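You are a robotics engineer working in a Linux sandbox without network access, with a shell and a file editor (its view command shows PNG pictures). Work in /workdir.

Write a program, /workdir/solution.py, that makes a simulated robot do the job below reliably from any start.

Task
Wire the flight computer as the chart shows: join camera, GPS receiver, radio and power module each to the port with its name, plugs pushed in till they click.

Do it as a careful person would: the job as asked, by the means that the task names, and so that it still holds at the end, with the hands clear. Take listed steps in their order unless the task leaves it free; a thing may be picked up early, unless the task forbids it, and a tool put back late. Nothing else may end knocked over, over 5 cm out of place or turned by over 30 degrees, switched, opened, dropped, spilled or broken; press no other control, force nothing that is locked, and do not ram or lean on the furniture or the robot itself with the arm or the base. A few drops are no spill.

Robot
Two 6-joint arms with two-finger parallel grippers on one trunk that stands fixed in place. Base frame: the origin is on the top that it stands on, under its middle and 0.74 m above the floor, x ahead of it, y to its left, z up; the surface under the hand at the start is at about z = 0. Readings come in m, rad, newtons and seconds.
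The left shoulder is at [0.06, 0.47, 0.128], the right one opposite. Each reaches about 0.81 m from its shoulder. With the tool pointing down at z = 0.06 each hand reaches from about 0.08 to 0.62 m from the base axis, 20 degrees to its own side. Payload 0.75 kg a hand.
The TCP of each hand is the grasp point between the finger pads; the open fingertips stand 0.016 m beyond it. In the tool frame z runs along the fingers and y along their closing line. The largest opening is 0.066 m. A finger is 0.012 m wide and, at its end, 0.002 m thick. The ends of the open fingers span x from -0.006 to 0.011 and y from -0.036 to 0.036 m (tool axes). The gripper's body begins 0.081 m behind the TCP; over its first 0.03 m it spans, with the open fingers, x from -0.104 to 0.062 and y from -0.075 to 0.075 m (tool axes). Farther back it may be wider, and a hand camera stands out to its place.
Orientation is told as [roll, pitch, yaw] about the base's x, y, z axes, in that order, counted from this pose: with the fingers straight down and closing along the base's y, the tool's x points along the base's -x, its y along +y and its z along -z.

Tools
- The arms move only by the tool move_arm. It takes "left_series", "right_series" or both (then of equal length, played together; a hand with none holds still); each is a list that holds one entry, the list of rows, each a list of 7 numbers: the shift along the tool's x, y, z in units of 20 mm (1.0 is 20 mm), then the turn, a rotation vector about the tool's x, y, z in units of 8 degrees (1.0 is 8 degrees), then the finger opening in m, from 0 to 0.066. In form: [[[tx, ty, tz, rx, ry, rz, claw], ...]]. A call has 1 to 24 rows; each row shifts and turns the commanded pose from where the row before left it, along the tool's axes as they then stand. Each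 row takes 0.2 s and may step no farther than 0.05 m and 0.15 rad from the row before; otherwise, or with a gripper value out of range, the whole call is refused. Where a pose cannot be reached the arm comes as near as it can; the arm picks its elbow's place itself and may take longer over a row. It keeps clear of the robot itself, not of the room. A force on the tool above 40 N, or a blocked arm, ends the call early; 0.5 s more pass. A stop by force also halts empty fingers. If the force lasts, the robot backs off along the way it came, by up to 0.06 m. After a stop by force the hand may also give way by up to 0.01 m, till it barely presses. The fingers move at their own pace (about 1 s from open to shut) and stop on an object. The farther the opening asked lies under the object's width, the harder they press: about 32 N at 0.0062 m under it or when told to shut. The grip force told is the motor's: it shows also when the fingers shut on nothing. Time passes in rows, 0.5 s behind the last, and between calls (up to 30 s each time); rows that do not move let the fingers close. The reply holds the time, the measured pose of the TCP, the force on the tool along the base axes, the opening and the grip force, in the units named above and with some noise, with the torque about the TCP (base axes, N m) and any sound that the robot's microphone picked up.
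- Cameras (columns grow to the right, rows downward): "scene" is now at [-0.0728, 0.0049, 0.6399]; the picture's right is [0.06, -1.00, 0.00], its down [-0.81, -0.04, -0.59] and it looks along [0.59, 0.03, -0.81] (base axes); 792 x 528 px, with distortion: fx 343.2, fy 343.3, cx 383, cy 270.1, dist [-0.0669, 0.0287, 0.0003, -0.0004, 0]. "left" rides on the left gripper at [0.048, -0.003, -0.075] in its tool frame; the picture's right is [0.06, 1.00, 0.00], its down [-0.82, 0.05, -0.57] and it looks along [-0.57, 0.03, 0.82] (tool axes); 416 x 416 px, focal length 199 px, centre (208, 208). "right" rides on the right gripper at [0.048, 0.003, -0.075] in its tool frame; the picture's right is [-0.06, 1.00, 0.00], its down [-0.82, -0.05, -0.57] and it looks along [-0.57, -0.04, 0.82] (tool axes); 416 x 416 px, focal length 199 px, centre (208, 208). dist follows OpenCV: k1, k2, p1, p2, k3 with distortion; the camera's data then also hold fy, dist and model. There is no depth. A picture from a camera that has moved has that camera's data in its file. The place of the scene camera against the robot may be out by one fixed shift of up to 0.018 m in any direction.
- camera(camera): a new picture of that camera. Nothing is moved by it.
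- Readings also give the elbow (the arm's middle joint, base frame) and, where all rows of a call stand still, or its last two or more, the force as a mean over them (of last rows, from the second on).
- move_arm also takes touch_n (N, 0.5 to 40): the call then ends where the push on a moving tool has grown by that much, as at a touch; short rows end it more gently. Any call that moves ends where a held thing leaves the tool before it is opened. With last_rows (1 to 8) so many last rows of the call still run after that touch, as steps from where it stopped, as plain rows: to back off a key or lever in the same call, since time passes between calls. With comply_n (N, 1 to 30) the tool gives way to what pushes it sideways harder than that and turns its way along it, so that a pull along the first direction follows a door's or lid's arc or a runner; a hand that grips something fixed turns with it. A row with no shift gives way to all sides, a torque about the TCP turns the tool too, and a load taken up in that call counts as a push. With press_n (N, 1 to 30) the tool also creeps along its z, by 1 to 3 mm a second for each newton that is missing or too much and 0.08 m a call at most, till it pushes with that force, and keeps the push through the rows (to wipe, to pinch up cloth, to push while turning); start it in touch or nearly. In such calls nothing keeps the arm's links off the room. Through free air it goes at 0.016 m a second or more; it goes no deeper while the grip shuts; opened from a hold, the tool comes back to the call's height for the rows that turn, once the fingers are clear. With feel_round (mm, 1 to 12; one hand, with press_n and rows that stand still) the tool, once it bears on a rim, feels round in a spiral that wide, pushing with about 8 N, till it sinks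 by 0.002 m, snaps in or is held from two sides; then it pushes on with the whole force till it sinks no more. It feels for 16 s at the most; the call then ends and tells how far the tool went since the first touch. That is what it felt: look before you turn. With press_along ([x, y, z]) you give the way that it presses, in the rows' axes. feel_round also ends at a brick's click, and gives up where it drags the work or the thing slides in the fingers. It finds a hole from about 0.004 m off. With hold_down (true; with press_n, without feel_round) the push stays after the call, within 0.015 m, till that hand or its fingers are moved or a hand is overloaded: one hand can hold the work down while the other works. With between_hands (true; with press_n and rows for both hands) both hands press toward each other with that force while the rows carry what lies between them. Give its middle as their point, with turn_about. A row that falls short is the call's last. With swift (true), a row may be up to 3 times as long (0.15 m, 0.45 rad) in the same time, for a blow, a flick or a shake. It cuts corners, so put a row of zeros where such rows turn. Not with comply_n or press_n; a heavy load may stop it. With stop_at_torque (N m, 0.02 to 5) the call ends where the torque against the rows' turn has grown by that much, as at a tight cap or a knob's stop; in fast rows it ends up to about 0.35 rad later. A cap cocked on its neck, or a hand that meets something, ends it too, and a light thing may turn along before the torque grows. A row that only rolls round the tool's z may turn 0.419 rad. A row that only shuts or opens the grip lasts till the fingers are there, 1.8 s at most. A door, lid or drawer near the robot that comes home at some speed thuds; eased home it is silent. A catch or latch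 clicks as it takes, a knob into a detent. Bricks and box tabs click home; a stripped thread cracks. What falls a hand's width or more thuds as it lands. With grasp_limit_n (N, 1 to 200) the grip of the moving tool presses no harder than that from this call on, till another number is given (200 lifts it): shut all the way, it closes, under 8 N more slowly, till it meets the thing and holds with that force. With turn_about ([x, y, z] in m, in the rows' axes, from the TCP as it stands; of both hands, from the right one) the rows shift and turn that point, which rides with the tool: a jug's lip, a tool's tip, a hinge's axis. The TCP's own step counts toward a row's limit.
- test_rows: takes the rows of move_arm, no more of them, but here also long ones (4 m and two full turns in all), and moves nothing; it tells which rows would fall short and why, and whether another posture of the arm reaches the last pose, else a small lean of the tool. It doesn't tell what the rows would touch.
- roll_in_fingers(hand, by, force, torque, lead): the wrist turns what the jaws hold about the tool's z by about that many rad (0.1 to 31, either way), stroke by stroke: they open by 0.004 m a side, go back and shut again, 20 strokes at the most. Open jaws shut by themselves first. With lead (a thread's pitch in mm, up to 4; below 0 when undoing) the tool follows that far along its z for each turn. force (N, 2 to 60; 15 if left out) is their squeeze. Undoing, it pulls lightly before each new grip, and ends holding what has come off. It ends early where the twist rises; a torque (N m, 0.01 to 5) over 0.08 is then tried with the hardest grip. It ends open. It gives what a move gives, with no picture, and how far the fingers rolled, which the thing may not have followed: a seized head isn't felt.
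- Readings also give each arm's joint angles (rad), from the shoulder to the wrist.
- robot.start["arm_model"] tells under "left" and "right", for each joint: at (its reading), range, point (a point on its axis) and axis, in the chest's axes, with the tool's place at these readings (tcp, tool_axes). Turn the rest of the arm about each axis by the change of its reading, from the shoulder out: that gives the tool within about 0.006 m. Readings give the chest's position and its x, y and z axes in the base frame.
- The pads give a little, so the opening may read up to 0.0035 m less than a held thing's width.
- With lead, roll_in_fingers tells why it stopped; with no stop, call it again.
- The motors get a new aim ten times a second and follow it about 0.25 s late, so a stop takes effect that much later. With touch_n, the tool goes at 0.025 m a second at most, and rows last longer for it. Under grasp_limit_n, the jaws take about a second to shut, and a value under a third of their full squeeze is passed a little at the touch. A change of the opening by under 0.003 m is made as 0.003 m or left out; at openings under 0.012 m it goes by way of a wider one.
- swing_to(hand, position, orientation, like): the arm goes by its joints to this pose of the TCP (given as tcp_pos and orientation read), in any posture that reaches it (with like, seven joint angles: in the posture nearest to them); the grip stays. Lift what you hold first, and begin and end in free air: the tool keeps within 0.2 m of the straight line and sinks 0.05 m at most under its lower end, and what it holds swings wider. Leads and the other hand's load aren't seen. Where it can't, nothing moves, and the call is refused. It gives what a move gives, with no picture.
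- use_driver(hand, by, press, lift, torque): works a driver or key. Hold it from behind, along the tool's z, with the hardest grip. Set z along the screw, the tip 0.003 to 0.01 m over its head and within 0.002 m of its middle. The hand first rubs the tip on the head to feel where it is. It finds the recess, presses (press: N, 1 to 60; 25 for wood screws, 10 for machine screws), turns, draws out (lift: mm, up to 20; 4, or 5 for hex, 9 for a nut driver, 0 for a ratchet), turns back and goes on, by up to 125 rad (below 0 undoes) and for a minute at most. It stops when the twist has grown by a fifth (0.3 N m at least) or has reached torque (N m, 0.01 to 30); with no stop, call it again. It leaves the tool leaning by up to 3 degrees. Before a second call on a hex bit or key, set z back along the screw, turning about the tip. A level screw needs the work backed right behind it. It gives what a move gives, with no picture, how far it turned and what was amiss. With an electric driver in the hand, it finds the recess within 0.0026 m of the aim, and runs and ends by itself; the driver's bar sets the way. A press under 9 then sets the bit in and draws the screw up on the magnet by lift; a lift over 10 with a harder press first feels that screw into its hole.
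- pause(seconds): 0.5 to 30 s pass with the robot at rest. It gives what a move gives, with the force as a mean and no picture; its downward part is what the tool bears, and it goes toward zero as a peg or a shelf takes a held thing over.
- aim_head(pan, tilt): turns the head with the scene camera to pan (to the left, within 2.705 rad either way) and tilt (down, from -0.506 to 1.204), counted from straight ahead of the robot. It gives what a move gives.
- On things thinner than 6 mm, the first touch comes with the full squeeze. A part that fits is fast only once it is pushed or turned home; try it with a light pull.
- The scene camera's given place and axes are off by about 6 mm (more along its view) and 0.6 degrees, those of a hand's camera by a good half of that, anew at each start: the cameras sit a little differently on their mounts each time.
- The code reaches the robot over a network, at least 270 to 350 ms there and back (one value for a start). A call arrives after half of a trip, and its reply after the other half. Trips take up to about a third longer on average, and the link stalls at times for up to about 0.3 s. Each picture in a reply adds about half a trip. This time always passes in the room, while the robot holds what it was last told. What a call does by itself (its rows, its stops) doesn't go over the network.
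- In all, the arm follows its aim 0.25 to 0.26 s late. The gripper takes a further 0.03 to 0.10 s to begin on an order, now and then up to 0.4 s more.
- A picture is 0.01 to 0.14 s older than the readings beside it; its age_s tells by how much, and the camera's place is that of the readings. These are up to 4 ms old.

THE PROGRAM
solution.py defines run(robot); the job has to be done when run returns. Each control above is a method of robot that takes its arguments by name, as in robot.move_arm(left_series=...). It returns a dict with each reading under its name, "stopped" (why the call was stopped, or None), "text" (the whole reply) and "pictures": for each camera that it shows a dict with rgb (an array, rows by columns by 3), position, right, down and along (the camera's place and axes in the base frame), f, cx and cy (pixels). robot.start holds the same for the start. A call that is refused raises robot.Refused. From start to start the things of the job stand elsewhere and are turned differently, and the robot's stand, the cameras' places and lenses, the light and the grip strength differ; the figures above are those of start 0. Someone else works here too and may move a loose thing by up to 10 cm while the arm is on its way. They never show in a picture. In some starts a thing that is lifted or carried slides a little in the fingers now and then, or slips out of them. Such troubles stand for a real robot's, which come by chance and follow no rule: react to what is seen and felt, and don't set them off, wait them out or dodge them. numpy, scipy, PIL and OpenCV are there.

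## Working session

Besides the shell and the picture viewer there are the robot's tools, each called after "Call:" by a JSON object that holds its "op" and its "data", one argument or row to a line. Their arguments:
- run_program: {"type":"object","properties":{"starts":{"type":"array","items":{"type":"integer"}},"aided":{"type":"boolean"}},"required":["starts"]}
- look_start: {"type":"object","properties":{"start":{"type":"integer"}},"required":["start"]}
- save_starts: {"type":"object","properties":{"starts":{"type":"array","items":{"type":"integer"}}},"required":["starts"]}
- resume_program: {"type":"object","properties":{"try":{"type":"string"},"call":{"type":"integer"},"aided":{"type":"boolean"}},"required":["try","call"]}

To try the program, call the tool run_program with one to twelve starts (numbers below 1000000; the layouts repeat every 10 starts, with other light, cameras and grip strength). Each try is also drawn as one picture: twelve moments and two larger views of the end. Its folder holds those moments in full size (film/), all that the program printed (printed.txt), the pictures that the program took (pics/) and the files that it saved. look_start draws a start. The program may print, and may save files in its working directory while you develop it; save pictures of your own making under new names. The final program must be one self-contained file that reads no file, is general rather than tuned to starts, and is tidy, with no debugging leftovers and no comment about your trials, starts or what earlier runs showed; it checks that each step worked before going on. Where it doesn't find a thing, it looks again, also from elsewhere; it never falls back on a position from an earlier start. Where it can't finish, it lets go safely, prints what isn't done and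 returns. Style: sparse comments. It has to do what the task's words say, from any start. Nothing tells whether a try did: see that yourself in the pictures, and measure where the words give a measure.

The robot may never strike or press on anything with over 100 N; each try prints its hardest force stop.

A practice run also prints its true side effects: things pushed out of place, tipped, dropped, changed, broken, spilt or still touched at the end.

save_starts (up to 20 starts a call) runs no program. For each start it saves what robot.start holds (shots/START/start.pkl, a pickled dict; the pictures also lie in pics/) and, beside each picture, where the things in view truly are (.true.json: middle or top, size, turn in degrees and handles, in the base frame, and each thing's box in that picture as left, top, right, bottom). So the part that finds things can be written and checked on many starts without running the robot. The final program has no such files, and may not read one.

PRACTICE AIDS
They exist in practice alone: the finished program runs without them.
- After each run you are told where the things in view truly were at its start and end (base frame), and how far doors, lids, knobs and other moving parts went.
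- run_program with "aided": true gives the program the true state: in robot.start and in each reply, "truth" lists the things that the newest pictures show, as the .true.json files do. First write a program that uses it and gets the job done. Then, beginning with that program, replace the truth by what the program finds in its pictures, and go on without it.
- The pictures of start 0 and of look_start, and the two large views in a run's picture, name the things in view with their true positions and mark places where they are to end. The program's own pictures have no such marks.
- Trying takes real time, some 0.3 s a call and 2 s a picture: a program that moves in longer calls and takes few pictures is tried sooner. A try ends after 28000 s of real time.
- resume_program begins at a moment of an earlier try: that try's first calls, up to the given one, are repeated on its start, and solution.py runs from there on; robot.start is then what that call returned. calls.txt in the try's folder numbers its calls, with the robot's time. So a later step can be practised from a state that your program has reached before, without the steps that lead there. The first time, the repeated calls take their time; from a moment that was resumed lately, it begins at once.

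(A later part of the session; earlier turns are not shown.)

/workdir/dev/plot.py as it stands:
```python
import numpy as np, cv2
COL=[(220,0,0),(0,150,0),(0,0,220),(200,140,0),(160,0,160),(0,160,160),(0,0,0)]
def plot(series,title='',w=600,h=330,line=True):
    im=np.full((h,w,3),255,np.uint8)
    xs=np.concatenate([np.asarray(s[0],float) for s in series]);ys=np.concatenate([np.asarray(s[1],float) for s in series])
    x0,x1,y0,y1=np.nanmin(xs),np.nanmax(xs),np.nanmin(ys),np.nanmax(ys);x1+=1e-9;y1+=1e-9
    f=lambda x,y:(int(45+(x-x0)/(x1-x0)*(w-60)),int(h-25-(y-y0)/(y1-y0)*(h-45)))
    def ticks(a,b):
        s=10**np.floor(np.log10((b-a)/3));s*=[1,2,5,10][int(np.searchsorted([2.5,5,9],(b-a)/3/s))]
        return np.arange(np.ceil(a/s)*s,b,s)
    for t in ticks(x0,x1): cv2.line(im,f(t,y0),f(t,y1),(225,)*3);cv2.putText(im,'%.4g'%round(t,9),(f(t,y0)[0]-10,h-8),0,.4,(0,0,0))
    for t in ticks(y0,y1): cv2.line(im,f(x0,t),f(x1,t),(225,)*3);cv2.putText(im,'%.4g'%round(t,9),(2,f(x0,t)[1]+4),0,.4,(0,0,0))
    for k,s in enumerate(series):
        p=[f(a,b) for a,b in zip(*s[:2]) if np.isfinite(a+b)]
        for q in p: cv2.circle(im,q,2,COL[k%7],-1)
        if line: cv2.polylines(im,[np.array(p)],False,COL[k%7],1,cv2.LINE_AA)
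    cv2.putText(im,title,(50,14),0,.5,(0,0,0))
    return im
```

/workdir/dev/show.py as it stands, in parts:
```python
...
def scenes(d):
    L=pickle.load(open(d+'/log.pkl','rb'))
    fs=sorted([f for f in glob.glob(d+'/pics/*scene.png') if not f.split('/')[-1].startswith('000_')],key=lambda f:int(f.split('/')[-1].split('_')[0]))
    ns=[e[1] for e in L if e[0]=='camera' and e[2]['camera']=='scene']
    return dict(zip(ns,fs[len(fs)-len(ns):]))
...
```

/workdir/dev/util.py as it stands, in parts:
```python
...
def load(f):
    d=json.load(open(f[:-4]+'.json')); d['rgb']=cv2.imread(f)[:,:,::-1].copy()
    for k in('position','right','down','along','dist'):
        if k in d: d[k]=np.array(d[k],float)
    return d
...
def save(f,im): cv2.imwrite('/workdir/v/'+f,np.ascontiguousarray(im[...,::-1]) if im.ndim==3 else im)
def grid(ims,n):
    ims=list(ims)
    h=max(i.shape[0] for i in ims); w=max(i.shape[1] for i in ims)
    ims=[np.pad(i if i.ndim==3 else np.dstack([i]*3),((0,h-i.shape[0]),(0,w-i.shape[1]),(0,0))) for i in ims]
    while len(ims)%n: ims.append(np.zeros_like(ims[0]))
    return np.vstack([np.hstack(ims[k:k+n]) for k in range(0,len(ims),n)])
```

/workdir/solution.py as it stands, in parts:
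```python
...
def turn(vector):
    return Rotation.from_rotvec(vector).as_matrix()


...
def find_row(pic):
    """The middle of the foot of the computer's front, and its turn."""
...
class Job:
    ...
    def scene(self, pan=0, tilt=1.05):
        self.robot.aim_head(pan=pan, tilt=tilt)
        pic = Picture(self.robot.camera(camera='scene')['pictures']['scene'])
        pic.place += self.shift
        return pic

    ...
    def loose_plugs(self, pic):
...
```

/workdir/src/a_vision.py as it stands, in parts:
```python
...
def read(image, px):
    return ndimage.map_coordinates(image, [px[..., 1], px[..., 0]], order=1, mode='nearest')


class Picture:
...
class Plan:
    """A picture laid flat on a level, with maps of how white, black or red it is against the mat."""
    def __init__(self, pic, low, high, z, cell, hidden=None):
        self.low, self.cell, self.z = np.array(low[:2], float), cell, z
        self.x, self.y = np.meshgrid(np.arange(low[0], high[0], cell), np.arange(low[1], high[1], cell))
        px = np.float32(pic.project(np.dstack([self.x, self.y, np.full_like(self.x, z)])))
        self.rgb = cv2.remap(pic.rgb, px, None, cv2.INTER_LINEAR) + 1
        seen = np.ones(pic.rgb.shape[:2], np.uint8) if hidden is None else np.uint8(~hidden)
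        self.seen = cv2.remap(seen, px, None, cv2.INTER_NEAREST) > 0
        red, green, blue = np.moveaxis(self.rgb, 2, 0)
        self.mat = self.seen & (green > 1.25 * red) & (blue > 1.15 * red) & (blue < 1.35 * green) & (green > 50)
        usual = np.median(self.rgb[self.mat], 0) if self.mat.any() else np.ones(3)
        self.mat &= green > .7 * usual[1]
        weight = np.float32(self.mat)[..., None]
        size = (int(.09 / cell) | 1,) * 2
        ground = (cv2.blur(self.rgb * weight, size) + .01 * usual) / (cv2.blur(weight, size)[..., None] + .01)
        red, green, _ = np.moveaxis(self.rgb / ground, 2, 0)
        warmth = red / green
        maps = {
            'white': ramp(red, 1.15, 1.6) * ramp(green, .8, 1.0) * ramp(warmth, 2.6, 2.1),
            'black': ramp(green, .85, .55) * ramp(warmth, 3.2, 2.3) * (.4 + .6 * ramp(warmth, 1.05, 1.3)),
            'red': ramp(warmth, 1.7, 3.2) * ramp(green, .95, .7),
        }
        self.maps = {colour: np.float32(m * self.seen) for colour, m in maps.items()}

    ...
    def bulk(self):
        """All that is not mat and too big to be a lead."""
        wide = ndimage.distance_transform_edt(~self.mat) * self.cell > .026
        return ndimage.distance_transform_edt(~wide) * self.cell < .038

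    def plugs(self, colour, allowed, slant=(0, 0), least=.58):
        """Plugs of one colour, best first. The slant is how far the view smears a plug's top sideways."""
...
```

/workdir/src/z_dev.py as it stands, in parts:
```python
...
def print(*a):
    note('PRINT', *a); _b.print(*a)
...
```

```bash
cd /workdir; cat src/c_job.py; cat src/z_dev.py; cat build.sh
```

```text
PORTS = [port for link in LINKS for port in link]
PARTNER = {a: b for link in LINKS for a, b in (link, link[::-1])}
# Corners of the gripper's body and of its camera, in tool axes.
HULL = np.array([*product((-.104, -.02, .062), (-.075, 0, .075), (-.081, -.11)), *product((.04, .075), (-.025, .025), (-.06, -.1))])


def cord_line(a, a_yaw, b, b_yaw):
    """About how a cord will lie between the tails of two plugs."""
    t = np.linspace(0, 1, 60)[:, None]
    for bulge in np.arange(.02, .32, .01):
        line = ((1 - t) ** 2 * ((1 + 2 * t) * a - 3 * t * bulge * heading(a_yaw))
                + t ** 2 * ((3 - 2 * t) * b - 3 * (1 - t) * bulge * heading(b_yaw)))[:, :2]
        if np.linalg.norm(np.diff(line, axis=0), axis=1).sum() > CORD:
            break
    return line


def tail_of(plug):
    return plug.place - heading(plug.yaw) * (BODY / 2 + RELIEF)


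class Job:
    def __init__(self, robot):
        self.robot = robot
        self.hands = [Hand(robot, 'left'), Hand(robot, 'right')]
        self.plugged, self.failures = set(), []
        self.row = self.row_axes = self.plan = None
        self.shift = np.zeros(3)

    def scene(self, pan=0, tilt=1.05):
        self.robot.aim_head(pan=pan, tilt=tilt)
        pic = Picture(self.robot.camera(camera='scene')['pictures']['scene'])
        pic.place += self.shift
        return pic

    def site(self, port):
        return self.row + self.row_axes @ (0, port.offset, PORT_HEIGHT)

    def prepare(self):
        for hand in sorted(self.hands, key=lambda h: -h.outward * h.place[1]):
            hand.go(np.array([.22, hand.outward * .33, .22]), hand_axes(0, 0))
            hand.calibrate()
            hand.park()
        for pan, tilt in (0, 1.05), (0, .85), (.35, .95), (-.35, .95):
            found = find_row(self.scene(pan, tilt))
            if found:
                self.row, self.row_axes = found[0], turn(Z * found[1])
                break
        else:
            raise Trouble('the flight computer was not found')
        # The hands' view of the computer tells how far the head camera's is off.
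        shifts = []
        for hand, port in zip(self.hands, (LINKS[1][1], LINKS[2][1])):
            if hand.room(self.site(port) - X * .075 + Z * .055, hand_axes(0, TILT)) > .05:
                hand.locate(port, self.site(port), self.row_axes)
                shifts.append(level(hand.sites[port][0] - self.site(port), 0))
                hand.park()
        if shifts:
            self.shift = np.mean(shifts, 0)
            self.row = self.row + self.shift
        note('row', self.row * 1000, self.shift * 1000)

    def loose_plugs(self, pic):
        self.plan = plan = Plan(pic, (-.12, -.62), (self.row[0] + .08, .62), .007, .0015)
        before_row = (np.dstack([plan.x, plan.y]) - self.row[:2]) @ self.row_axes[:2, 0] < -.008
        plan.free = before_row & (plan.x > -.05) & (abs(plan.y) < .52) & ~plan.bulk()
        allowed = plan.free.copy()
        for port in self.plugged:
            seen = pic.drop(self.site(port) - self.row_axes[:, 0] * .022, plan.z)
            allowed &= np.hypot(plan.x - seen[0], plan.y - seen[1]) > .022
        return {colour: plan.plugs(colour, allowed) for colour in PLUGS}

    def mates(self, pic, plugs, ports):
        """Pairs the ends of one colour, loose or plugged in, by following the cords."""
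        ends = [*plugs, *ports]
        if len(ends) == 2 and sum(p.colour == ends[0].colour and p not in self.finished() for p in PORTS) == 2:
            return {0: 1, 1: 0}
        if len(ends) < 2:
            return {}
        tails = [(pic.drop(tail_of(p), self.plan.z), p.yaw) for p in [*plugs, *map(self.seated, ports)]]
        ridge = np.maximum(ramp(self.plan.maps[ends[0].colour], .1, .7), .5 * ~self.plan.free)
        cost = np.array([trace_cord(self.plan, ridge, tail, tails) for tail in tails])
        cost = np.minimum(cost, cost.T)
        note('trace', cost[np.triu_indices(len(ends), 1)])
        if len(ends) == 4:
            pairs = min([((0, 1), (2, 3)), ((0, 2), (1, 3)), ((0, 3), (1, 2))], key=lambda two: cost[two[0]] + cost[two[1]])
        else:
            pairs = [pair for pair in zip(*np.triu_indices(len(ends), 1)) if cost[pair] < 12]
        return {a: b for pair in pairs for a, b in (pair, pair[::-1])}

    def finished(self):
        return {port for port in self.plugged if PARTNER[port] in self.plugged}

    def clear(self, place, axes):
        """Whether the gripper's body keeps off the devices, the mast and the mat at a pose."""
        points = place + HULL @ axes.T
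        beyond = (points - self.row) @ self.row_axes[:, 0]
        floor = np.select([beyond > .012, beyond > -.012], [.122, .07], .025)
        return (points[:, 2] > floor).all() and (np.hypot(*points[:, :2].T) > .055).all()

    def can_pick(self, hand, place, yaw, tilt):
        axes = hand_axes(yaw, tilt)
        return self.clear(level(place, .018), axes) and min(hand.room(level(place, z), axes) for z in (.015, TRAVEL)) > .04

    def can_plug(self, hand, port, tilt):
        axes = self.row_axes @ hand_axes(0, tilt)
        return min(hand.room(self.site(port) + self.row_axes @ (x, 0, z), axes) for x, z in ((0, .012), (-.075, .055))) > .04

    def seated(self, port):
        """A plug as it sits in a port."""
        yaw = np.arctan2(self.row_axes[1, 0], self.row_axes[0, 0])
        return Plug(port.colour, self.site(port) - heading(yaw) * BODY / 2, yaw, 1)

    def buried(self, ends, plugs):
        """How much of other loose plugs a cord between two ends would cover."""
        line = cord_line(tail_of(ends[0]), ends[0].yaw, tail_of(ends[1]), ends[1].yaw)
        spines = [plug.place[:2] + np.outer((-.016, 0, .016), heading(plug.yaw)[:2]) for plug in plugs]
        return sum(ramp(np.linalg.norm(line[:, None] - spine, axis=2).min(), .035, .012) for spine in spines)

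    def crowded(self, plug):
        """The share of the fingers' places beside a plug that something lies on."""
        half = PLUGS[plug.colour][0]
        spots = np.array(list(product(np.linspace(-.008, .012, 6), np.outer((1, -1), half + np.array([.006, .008, .01])).ravel(), [0])))
        return self.plan.at(np.max(list(self.plan.maps.values()), 0), plug.place + spots @ turn(Z * plug.yaw).T).mean()

    def choices(self, pic, loose):
        """All that could be done next: (cost, plug, port, the cord's plugged end if there is one)."""
        ports = {colour: [p for p in PORTS if p.colour == colour and p not in self.plugged] for colour in loose}
        loose = {colour: plugs[:len(ports[colour])] for colour, plugs in loose.items()}
        for colour, plugs in loose.items():
            begun = [PARTNER[p] for p in ports[colour] if PARTNER[p] in self.plugged]
            mates = self.mates(pic, plugs, begun)
            for (i, plug), port in product(enumerate(plugs), ports[colour]):
                mate = [*plugs, *begun][mates[i]] if i in mates else None
                others = [p for group in loose.values() for p in group if p is not plug and p is not mate]
                cost = 2 * self.crowded(plug)
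                if isinstance(mate, Port):
                    if PARTNER[mate] == port:
                        yield cost + self.buried((self.seated(port), self.seated(mate)), others) - .2, plug, port, self.site(mate)
                elif PARTNER[port] not in self.plugged and mate:
                    trips = [np.linalg.norm(p.place - self.site(q) + X * .05) ** 2
                             for p, q in ((plug, port), (mate, PARTNER[port]), (mate, port), (plug, PARTNER[port]))]
                    cost += 2 * sum(trips[:2]) + 1.5 * (sum(trips[:2]) > sum(trips[2:]))
                    cost += 3 * max(np.linalg.norm(tail_of(mate) - self.site(port) + X * .07) - .22, 0)
                    yield cost + self.buried((self.seated(port), mate), others), plug, port, None
                elif PARTNER[port] not in self.plugged and not begun:
                    yield cost + 2 + np.linalg.norm(plug.place - self.site(port)), plug, port, None

    def choose(self, pic, loose):
        options = []
        for cost, plug, port, anchor in self.choices(pic, loose):
            for hand, spin, tilt in product(self.hands, (0, np.pi), (TILT, .2, 0, -.25)):
                if not self.can_pick(hand, plug.place, plug.yaw + spin, tilt):
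                    continue
                direct = spin == 0 and tilt > .1 and self.can_plug(hand, port, tilt)
                tried = sum(np.linalg.norm(plug.place - place) < .03 and (.2 + .3 * (way == (hand, spin, tilt)))
                            for place, way in self.failures)
                reach = abs(hand.pivots[1, 1] - (self.site(port) if direct else plug.place)[1])
                extra = tried + .3 * reach + .3 * (TILT - tilt) + .4 * (not direct) + .1 * spin
                options.append((cost + extra, plug, port, anchor, (hand, spin, tilt), direct))
        note('costs', ' '.join('%s%.0f>%s.%s:%.2f' % (o[1].colour[0], o[1].place[1] * 1000, o[2].device[:3], o[2].name[:3], o[0]) for o in sorted(options, key=lambda o: o[0])[:1]))
        return min(options, key=lambda option: option[0])[1:] if options else None

    def resting_place(self, hand, spin, tilt, port, anchor):
        """A bare spot where this hand can lay its plug and some hand can take it straight to the port."""
        plan = self.plan
        clutter = cv2.blur(np.float32(~(plan.mat & plan.free)), (47, 35))
        takers = [h for h in self.hands if self.can_plug(h, port, TILT)]
        spots = [np.array([x, y, 0]) for x in np.arange(.16, self.row[0] - .065, .02) for y in np.arange(-.3, .31, .02)]
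        spots = [s for s in spots if anchor is None or np.linalg.norm(s - anchor + X * .03) < .27]
        spots.sort(key=lambda s: 2 * plan.at(clutter, s[None])[0] + .5 * np.linalg.norm(s - self.site(port))
                   + .5 * np.linalg.norm(s - hand.place))
        for spot, yaw in product(spots, (0, .6, -.6)):
            if self.can_pick(hand, spot, yaw + spin, tilt) and any(
                    all(self.can_pick(h, spot + Y * d, yaw, TILT) for d in (-.02, .02)) for h in takers):
                return spot, yaw
        raise Trouble('there is no place to lay the plug')

    def connect(self, plug, port, anchor, way, direct):
        hand, spin, tilt = way
        note('connect', plug.colour, plug.place * 1000, np.degrees(plug.yaw), port[:2], hand.side, spin, tilt, direct)
        if direct and port not in hand.sites:
            hand.locate(port, self.site(port), self.row_axes)
        hand.pick(plug, spin, tilt)
        if direct:
            hand.insert(port)
            self.plugged.add(port)
        else:
            hand.rise()
            hand.put_down(*self.resting_place(hand, spin, tilt, port, anchor))

    def recover(self, hand):
        if hand.colour and hand.holds() and hand.place[2] > .03:
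            hand.carry(level(hand.place - X * .02, TRAVEL), hand.aim[1])
            hand.put_down(level(hand.place - X * .03, 0), 0)
        hand.let_go()

    def work(self):
        self.prepare()
        for _ in range(16):
            pic = self.scene()
            loose = self.loose_plugs(pic)
            note('loose', {c: [round(float(p.score), 2) for p in v] for c, v in loose.items()})
            choice = self.choose(pic, loose)
            if not choice:
                break
            plug, way = choice[0], choice[3]
            try:
                self.connect(*choice)
            except Trouble as trouble:
                print(trouble)
                self.failures.append((plug.place, way))
                self.recover(way[0])
            way[0].park()


def run(robot):
    job = Job(robot)
    try:
        job.work()
    except Trouble as trouble:
        print(trouble)
    for port in PORTS:
        if port not in job.plugged:
            print(f'Not done: the {port.name} port of the {port.device}.')


import builtins as _b, pickle as _pk, traceback as _tb, time as _time
_f = open('trace.txt', 'w'); _S = dict(n=0, last={}, side='left', log=[], pic=None)
np.set_printoptions(precision=1, suppress=True, linewidth=250)
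def _fmt(a):
    if isinstance(a, (float, np.floating)): return '%.3g' % a
    if isinstance(a, np.ndarray): return '[' + ' '.join('%.1f' % v for v in a.ravel()) + ']'
    return str(a)
def note(*a):
    _b.print(_S['n'], *map(_fmt, a), file=_f); _f.flush(); _S['log'].append(('note', _S['n'], [x if isinstance(x, (str, float, int, np.ndarray, np.floating)) else str(x) for x in a]))
def print(*a):
    note('PRINT', *a); _b.print(*a)
def LAST():
    r = _S['last']; h = _S['side']
    return _fmt(np.array(r.get(h + '_mean force', r[h + '_wrist_force']))) + ' w%.1f' % (r[h + '_width'] * 1000)
class _Proxy:
    def __init__(s, r): s.r = r; s.start = r.start; s.Refused = r.Refused
    def __getattr__(s, name):
        def call(**k):
            _S['n'] += 1
            r = getattr(s.r, name)(**k)
            if name == 'move_arm':
                _S['last'] = r; _S['side'] = 'left' if 'left_series' in k else 'right'
                ex = [l for l in r['text'].split('\n') if l and not l.startswith(('left', 'right', 'chest', 'head', 'time', 'stops so far'))]
                if ex: note('TEXT', ex)
            _S['log'].append((name, _S['n'], k, {a: b for a, b in r.items() if a != 'pictures'}))
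            return r
        return call
_look = Hand.look
def _look2(self):
    pic = _look(self)
    _S['log'].append(('look', _S['n'], dict(side=self.side, mount=self.mount, place=pic.place, axes=pic.axes, tool=pic.tool, width=self.width, colour=self.colour, held=self.held, sites={tuple(k): v for k, v in self.sites.items()}, table=self.table)))
    return pic
Hand.look = _look2
_run = run
def run(robot):
    t = _time.process_time()
    try: _run(_Proxy(robot))
    except Exception:
        note('CRASH', _tb.format_exc()); raise
    finally:
        note('END', _S['last'].get('time_s'), 'cpu', _time.process_time() - t); _pk.dump(_S['log'], open('log.pkl', 'wb'))
cd /workdir; cat src/a_vision.py src/b_arm.py src/c_job.py $1 src/z_dev.py > solution.py; python3 -m py_compile solution.py
```

```bash
cd /workdir; cat dev/tops.py; cat dev/util.py; cat dev/sum.py; sed -n 1,60p dev/show.py; ls runs | tail -30; grep -n "loose\|costs\|row" runs/020_start0/trace.txt | head -40
```

```text
import sys; sys.path[:0]=['/workdir/dev','/workdir/src']
from show import *
from util import ortho
ims=[];res=float(sys.argv[3]) if len(sys.argv)>3 else .002
for spec in sys.argv[2].split(','):
    r,_,ns=spec.partition(':');d=glob.glob('/workdir/runs/'+r)[0];S=scenes(d);keys=list(S)
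    sel=keys[1:] if not ns else [keys[-1] if n=='e' else min(keys,key=lambda k:abs(k-int(n))) for n in ns.split('+')]
    for n in sel:
        im=ortho(load(S[n]),.007,0.0,.48,-.45,.45,res);cv2.putText(im,'%s %d'%(r.split('start')[-1],n),(5,im.shape[0]-8),0,.55,(255,255,0),2);ims.append(im)
save('a.png',grid(ims,int(sys.argv[1])))
import numpy as np, cv2, json, pickle, glob
from scipy.spatial.transform import Rotation as Rot
def load(f):
    d=json.load(open(f[:-4]+'.json')); d['rgb']=cv2.imread(f)[:,:,::-1].copy()
    for k in('position','right','down','along','dist'):
        if k in d: d[k]=np.array(d[k],float)
    return d
def proj(pic,P):
    P=np.asarray(P,float); R=np.array([pic['right'],pic['down'],pic['along']])
    c=(P-pic['position'])@R.T; x=c[...,0]/c[...,2]; y=c[...,1]/c[...,2]
    if 'dist' in pic:
        k1,k2,p1,p2,k3=pic['dist'][:5]; r=x*x+y*y; g=1+r*(k1+r*(k2+r*k3))
        x,y=x*g+2*p1*x*y+p2*(r+2*x*x), y*g+p1*(r+2*y*y)+2*p2*x*y
    return np.stack([pic['cx']+pic['f']*x,pic['cy']+pic.get('fy',pic['f'])*y],-1)
def ortho(pic,z,x0,x1,y0,y1,res):
    X,Y=np.meshgrid(np.arange(x1,x0,-res),np.arange(y1,y0,-res),indexing='ij')
    uv=proj(pic,np.stack([X,Y,X*0+z],-1)).astype(np.float32)
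    return cv2.remap(pic['rgb'],uv[...,0],uv[...,1],cv2.INTER_CUBIC)
def save(f,im): cv2.imwrite('/workdir/v/'+f,np.ascontiguousarray(im[...,::-1]) if im.ndim==3 else im)
def grid(ims,n):
    ims=list(ims)
    h=max(i.shape[0] for i in ims); w=max(i.shape[1] for i in ims)
    ims=[np.pad(i if i.ndim==3 else np.dstack([i]*3),((0,h-i.shape[0]),(0,w-i.shape[1]),(0,0))) for i in ims]
    while len(ims)%n: ims.append(np.zeros_like(ims[0]))
    return np.vstack([np.hstack(ims[k:k+n]) for k in range(0,len(ims),n)])
import sys,re,glob
for d in sorted(glob.glob('/workdir/runs/%s_start*'%sys.argv[1])):
    print('==',d.split('/')[-1])
    line=''
    for l in open(d+'/trace.txt'):
        w=l.split()
        if len(w)<2: continue
        k=w[1]
        if k=='costs': c=w[2].split(':')[-1] if len(w)>2 else ''
        if k=='connect':
            if line: print(line)
            m=re.match(r"(\d+) connect (\w+) \[(\S+) (\S+) \S+\] (\S+) \('(\w+).*', '(\w+)'\) (\w+) (\S+) (\S+) (\w+)",l)
            g=m.groups();line='%s %s(%.0f,%.0f,%s)>%s.%s %s%s%s%s c%s'%(g[0],g[1][:3],float(g[2]),float(g[3]),g[4],g[5][:4],g[6][:3],g[7][0],'' if g[8]=='0' else ' spin','' if g[9]=='0.35' else ' t'+g[9],'' if g[10]=='True' else ' RELAY',c)
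        elif k=='trim': line+=' tr%.1f'%float(w[4].strip(']'))
        elif k=='push': line=re.sub(r' P\d+$','',line) if w[2]!='5' else line; line+=' P'+w[2]
        elif k=='TEXT':
            if 'snap' in l: line+=' SNAP@'+w[0]
            if 'pop' in l: line+=' POP@'+w[0]
            if 'thud' in l: line+=' THUD@'+w[0]
            if 'stopped in' in l: line+=' STOP@%s(%s)'%(w[0],l.split('hand):')[-1][:28])
        elif k=='PRINT': line+=' !%s %s'%(w[0],' '.join(w[2:])[:60])
        elif k in('CRASH','END'): line+='\n'+l.strip()
    print(re.sub(r' P\d+ (SNAP@\d+)( P\d+)',r'\2 \1',line) if 0 else line)
import sys; sys.path[:0]=['/workdir/dev','/workdir/src']
from util import load,save,grid,glob,pickle
from a_vision import *
def looks(d):
    L=pickle.load(open(d+'/log.pkl','rb'));out={}
    fs=sorted([f for f in glob.glob(d+'/pics/*.png') if 'scene' not in f.split('/')[-1] and not f.split('/')[-1].startswith('000_')],key=lambda f:int(f.split('/')[-1].split('_')[0]))
    ls=[e for e in L if e[0]=='look']
    assert len(fs)>=len(ls),(len(fs),len(ls))
    for e,f in zip(ls,fs[len(fs)-len(ls):]):
        out[e[1]]=e[2];e[2]['file']=f;assert e[2]['side'] in f
    return L,out
def scenes(d):
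    L=pickle.load(open(d+'/log.pkl','rb'))
    fs=sorted([f for f in glob.glob(d+'/pics/*scene.png') if not f.split('/')[-1].startswith('000_')],key=lambda f:int(f.split('/')[-1].split('_')[0]))
    ns=[e[1] for e in L if e[0]=='camera' and e[2]['camera']=='scene']
    return dict(zip(ns,fs[len(fs)-len(ns):]))
def getpic(d,n,m):
    pic=Picture(load(m['file']));pic.place,pic.axes,pic.tool=m['place'],m['axes'],m['tool']
    pic.hidden=pic.cover(finger_shapes(pic,m['width']),2);return pic
if __name__=='__main__':
    d=sys.argv[1];L,M=looks(d);ims=[];x,y,w,h,k=map(float,(sys.argv[4] if len(sys.argv)>4 else '148,120,120,170,3').split(','))
    over=len(sys.argv)<6
    for n in map(int,sys.argv[3].split(',')):
        n=min(M,key=lambda a:abs(a-n));m=M[n];pic=getpic(d,n,m)
        im=cv2.warpAffine(np.uint8(pic.rgb),np.float32([[-k,0,k*(415-x)],[0,-k,k*(415-y)]]),(int(w*k),int(h*k)),flags=cv2.INTER_CUBIC)
        f=lambda p:np.int32(np.round((415-np.array(p)-(x,y))*k*8))
        if m['held'] is not None and over:
            P,R=pic.tool[0]+pic.tool[1]@m['held'][0],pic.tool[1]@m['held'][1]
            for s in plug_shapes(pic,m['colour'],P,R)[:3]: cv2.polylines(im,[f(s)],True,(255,255,0),1,cv2.LINE_AA,3)
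            for p,(Q,S) in m['sites'].items():
                a,b=FACES[p[1]][4:];cv2.polylines(im,[f(pic.project(Face.points(Q,S,np.array([-a,a,a,-a]),np.array([-b,-b,b,b]))))],True,(0,255,0),1,cv2.LINE_AA,3)
        cv2.putText(im,str(n),(5,15),0,.5,(255,0,255),1);ims.append(im)
    save('a.png',grid(ims,int(sys.argv[2])))
002_start0
003_start0
004_start0
005_start0
006_start0
007_start0
008_start0
009_start0
010_start0
011_start0
012_start0
013_start0
013_start1
013_start2
013_start3
013_start4
013_start5
013_start6
013_start7
013_start8
013_start9
014_start0
015_start0
016_start0
017_start1
018_start0
019_start0
020_start0
5:16 row [362.3 -50.5 0.0] [-20.4 4.3 0.0]
6:18 loose {'black': [1.02, 0.93], 'white': [1.23, 1.18, 1.18, 1.03], 'red': [1.08, 1.06]}
8:18 costs w18>com.RAD:0.21
53:75 loose {'black': [1.02, 0.93], 'white': [1.18, 1.14, 1.03], 'red': [1.08, 1.07]}
55:75 costs w192>GPS.GPS:0.30
105:139 loose {'black': [1.01], 'white': [1.22, 1.14], 'red': [1.08, 1.06]}
107:139 costs w76>com.GPS:0.29
157:200 loose {'black': [1.01], 'white': [1.14], 'red': [1.08, 1.06]}
158:200 costs r-288>pow.POW:0.43
204:261 loose {'black': [1.01], 'white': [1.15], 'red': [1.1]}
205:261 costs w-116>rad.RAD:0.43
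251:323 loose {'black': [0.98], 'white': [], 'red': [1.08]}
252:323 costs r-159>com.POW:0.71
298:387 loose {'black': [0.92], 'white': [], 'red': []}
299:387 costs b-47>com.CAM:2.49
345:446 loose {'black': [], 'white': [], 'red': []}
346:446 costs 
```

```bash
cd /workdir; cat > dev/dbg1.py <<'E'
import sys; sys.path[:0]=['/workdir/dev','/workdir/src']
from show import *
d='/workdir/runs/020_start0';S=scenes(d);ims=[]
for n in (75,139,446):
    pic=Picture(load(S[n]));pic.place+=np.array([-.0204,.0043,0])
    plan=Plan(pic,(-.12,-.62),(.44,.62),.007,.0015)
    b=plan.bulk()
    im=np.uint8(plan.rgb-1);im2=im.copy();im2[b]=im2[b]//2+np.uint8([100,0,0]);im3=np.uint8(np.dstack([plan.maps['red'],plan.maps['black'],plan.maps['white']])*255); im4=np.uint8(np.dstack([plan.mat]*3)*255)
    for i in (im,im2,im3,im4): ims.append(cv2.resize(np.ascontiguousarray(i.transpose(1,0,2)[::-1,::-1][:220,230:480]),None,fx=1.4,fy=1.4))
    print([(p.place.round(3),round(p.score,2)) for p in plan.plugs('black',~b&(plan.x<.35),least=.2)])
save('a.png',grid(ims,4))
E
python3 dev/dbg1.py
```

```text
[(array([ 0.293, -0.047,  0.007]), np.float64(1.02)), (array([0.318, 0.081, 0.007]), np.float64(0.93)), (array([ 0.219, -0.153,  0.007]), np.float64(0.45)), (array([ 0.117, -0.276,  0.007]), np.float64(0.39)), (array([ 0.206, -0.284,  0.007]), np.float64(0.39)), (array([ 0.128, -0.152,  0.007]), np.float64(0.38))]
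[(array([ 0.293, -0.047,  0.007]), np.float64(1.01)), (array([0.298, 0.082, 0.007]), np.float64(0.52)), (array([ 0.219, -0.153,  0.007]), np.float64(0.46)), (array([ 0.117, -0.276,  0.007]), np.float64(0.4)), (array([ 0.206, -0.284,  0.007]), np.float64(0.39)), (array([ 0.128, -0.152,  0.007]), np.float64(0.38))]
[(array([ 0.2  , -0.209,  0.007]), np.float64(0.47)), (array([ 0.207, -0.244,  0.007]), np.float64(0.39)), (array([ 0.231, -0.124,  0.007]), np.float64(0.37)), (array([ 0.212, -0.152,  0.007]), np.float64(0.35)), (array([ 0.261, -0.1  ,  0.007]), np.float64(0.32)), (array([ 0.318, -0.336,  0.007]), np.float64(0.31))]
```

View /workdir/v/a.png

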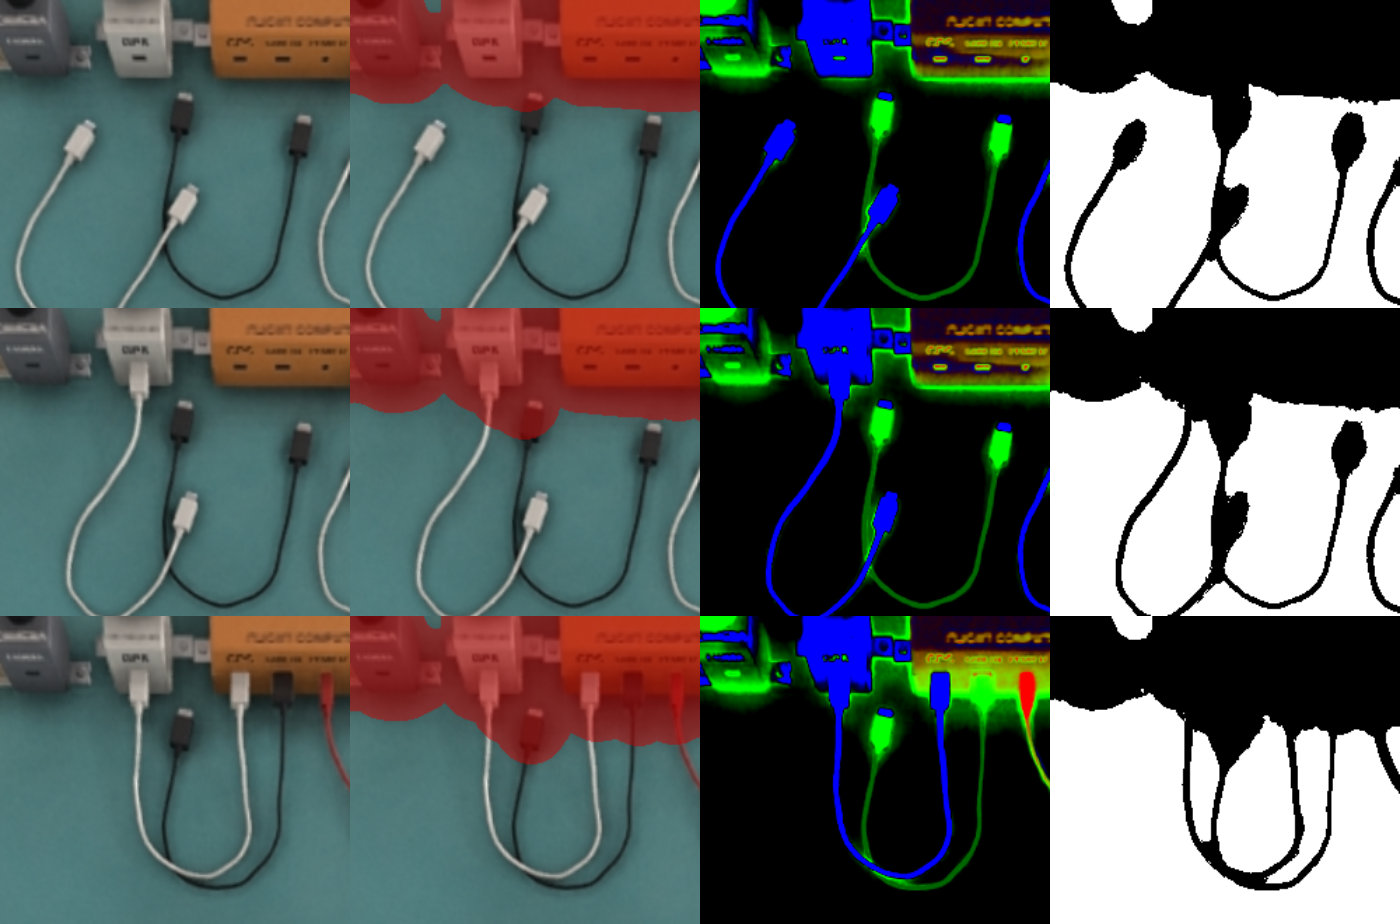

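```bash
cd /workdir; python3 - <<'E'
s=open('src/a_vision.py').read()
s=s.replace("""        self.mat = self.seen & (green > 1.25 * red) & (blue > 1.15 * red) & (blue < 1.35 * green) & (green > 50)
        usual = np.median(self.rgb[self.mat], 0) if self.mat.any() else np.ones(3)
        self.mat &= green > .7 * usual[1]
        weight = np.float32(self.mat)[..., None]
""","""        self.mat = self.seen & (green > 1.25 * red) & (blue > 1.15 * red) & (blue < 1.35 * green) & (green > 35)
        usual = np.median(self.rgb[self.mat], 0) if self.mat.any() else np.ones(3)
        self.mat &= green > .45 * usual[1]
        weight = np.float32(self.mat & (green > .7 * usual[1]))[..., None]
""")
open('src/a_vision.py','w').write(s)
E
python3 dev/dbg1.py; cat dev/t3.py | head -40
```

```text
[(array([ 0.293, -0.047,  0.007]), np.float64(1.02)), (array([0.318, 0.081, 0.007]), np.float64(0.94)), (array([ 0.348, -0.568,  0.007]), np.float64(0.69)), (array([ 0.344, -0.611,  0.007]), np.float64(0.57)), (array([ 0.219, -0.153,  0.007]), np.float64(0.45)), (array([ 0.117, -0.276,  0.007]), np.float64(0.39))]
[(array([ 0.293, -0.047,  0.007]), np.float64(1.01)), (array([0.316, 0.079, 0.007]), np.float64(0.91)), (array([ 0.342, -0.564,  0.007]), np.float64(0.6)), (array([ 0.342, -0.604,  0.007]), np.float64(0.54)), (array([ 0.219, -0.153,  0.007]), np.float64(0.46)), (array([ 0.117, -0.276,  0.007]), np.float64(0.4))]
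[(array([0.318, 0.081, 0.007]), np.float64(0.87)), (array([ 0.35 , -0.566,  0.007]), np.float64(0.7)), (array([ 0.345, -0.606,  0.007]), np.float64(0.49)), (array([ 0.2  , -0.209,  0.007]), np.float64(0.47)), (array([ 0.326, -0.077,  0.007]), np.float64(0.43)), (array([ 0.334, -0.335,  0.007]), np.float64(0.39))]
import sys,glob; sys.path.insert(0,'dev')
from kin import *
from plot import *
from util import grid,save
np.set_printoptions(precision=2,suppress=True,linewidth=200)
L=pickle.load(open(f'runs/010_start0/log.pkl','rb'));h='left';K=Kin(L[0][3],h)
M=[(c,r) for k,hh,c,r in L if k=='move' and hh=='left']
Q=np.array([np.array(r[h+'_joint angles'])[IDX] for c,r in M]);C=np.array([K.ik(*c,q) for (c,r),q in zip(M,Q)])
n=np.arange(43)
save('h.png',grid([plot([(n,(C[:43,j]-Q[1,j])*1000),(n,(Q[:43,j]-Q[1,j])*1000)],f'joint {j}',900,300) for j in range(6)],2))
```

```bash
cd /workdir; sh build.sh; cat > dev/lp.py <<'E'
import sys; sys.path[:0]=['/workdir/dev','/workdir']
import os; os.chdir('/tmp')
from util import *
import solution as S
for d in sorted(glob.glob('/workdir/runs/013_start*')):
    fs=sorted(glob.glob(d+'/pics/*scene.png'))
    pic=S.Picture(load(fs[1]))
    j=S.Job.__new__(S.Job);j.plugged=set();f=S.find_row(pic);j.row,j.row_axes=f[0],S.turn(S.Z*f[1])
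    lo=j.loose_plugs(pic)
    print(d[-1],len(fs),j.row.round(3),{c:[round(float(p.score),2) for p in v] for c,v in lo.items()})
E
python3 dev/lp.py
```

```text
0 2 [ 0.4 -0.1  0. ] {'black': [1.02, 0.95], 'white': [1.24, 1.22, 1.21, 1.04], 'red': [1.08, 1.04]}
1 2 [0.3 0.1 0. ] {'black': [1.05, 1.05], 'white': [1.24, 1.22, 1.21, 1.21], 'red': [1.13, 1.09]}
2 2 [0.4 0.1 0. ] {'black': [1.04, 1.0], 'white': [1.24, 1.23, 1.22, 1.17], 'red': [1.15, 1.12]}
3 2 [0.4 0.1 0. ] {'black': [1.09, 1.05], 'white': [1.23, 1.2, 1.18, 1.17], 'red': [1.17, 1.13]}
4 2 [ 0.3 -0.1  0. ] {'black': [1.08, 0.86], 'white': [1.22, 1.22, 1.2, 1.18], 'red': [1.16, 1.11]}
5 2 [ 0.4 -0.1  0. ] {'black': [1.04, 0.98], 'white': [1.23, 1.22, 1.18, 1.18], 'red': [1.13, 1.09]}
6 2 [0.4 0.  0. ] {'black': [1.01, 0.96], 'white': [1.21, 1.2, 1.19, 1.11], 'red': [1.01, 1.0]}
7 2 [ 0.4 -0.1  0. ] {'black': [1.07, 1.04], 'white': [1.23, 1.22, 1.22, 1.18], 'red': [1.15, 1.12]}
8 2 [ 0.4 -0.   0. ] {'black': [1.04, 1.02], 'white': [1.19, 1.19, 1.19, 1.12], 'red': [1.11, 1.0]}
9 2 [0.4 0.  0. ] {'black': [1.04, 0.99], 'white': [1.23, 1.21, 1.15, 1.06], 'red': [1.1, 1.08]}
```

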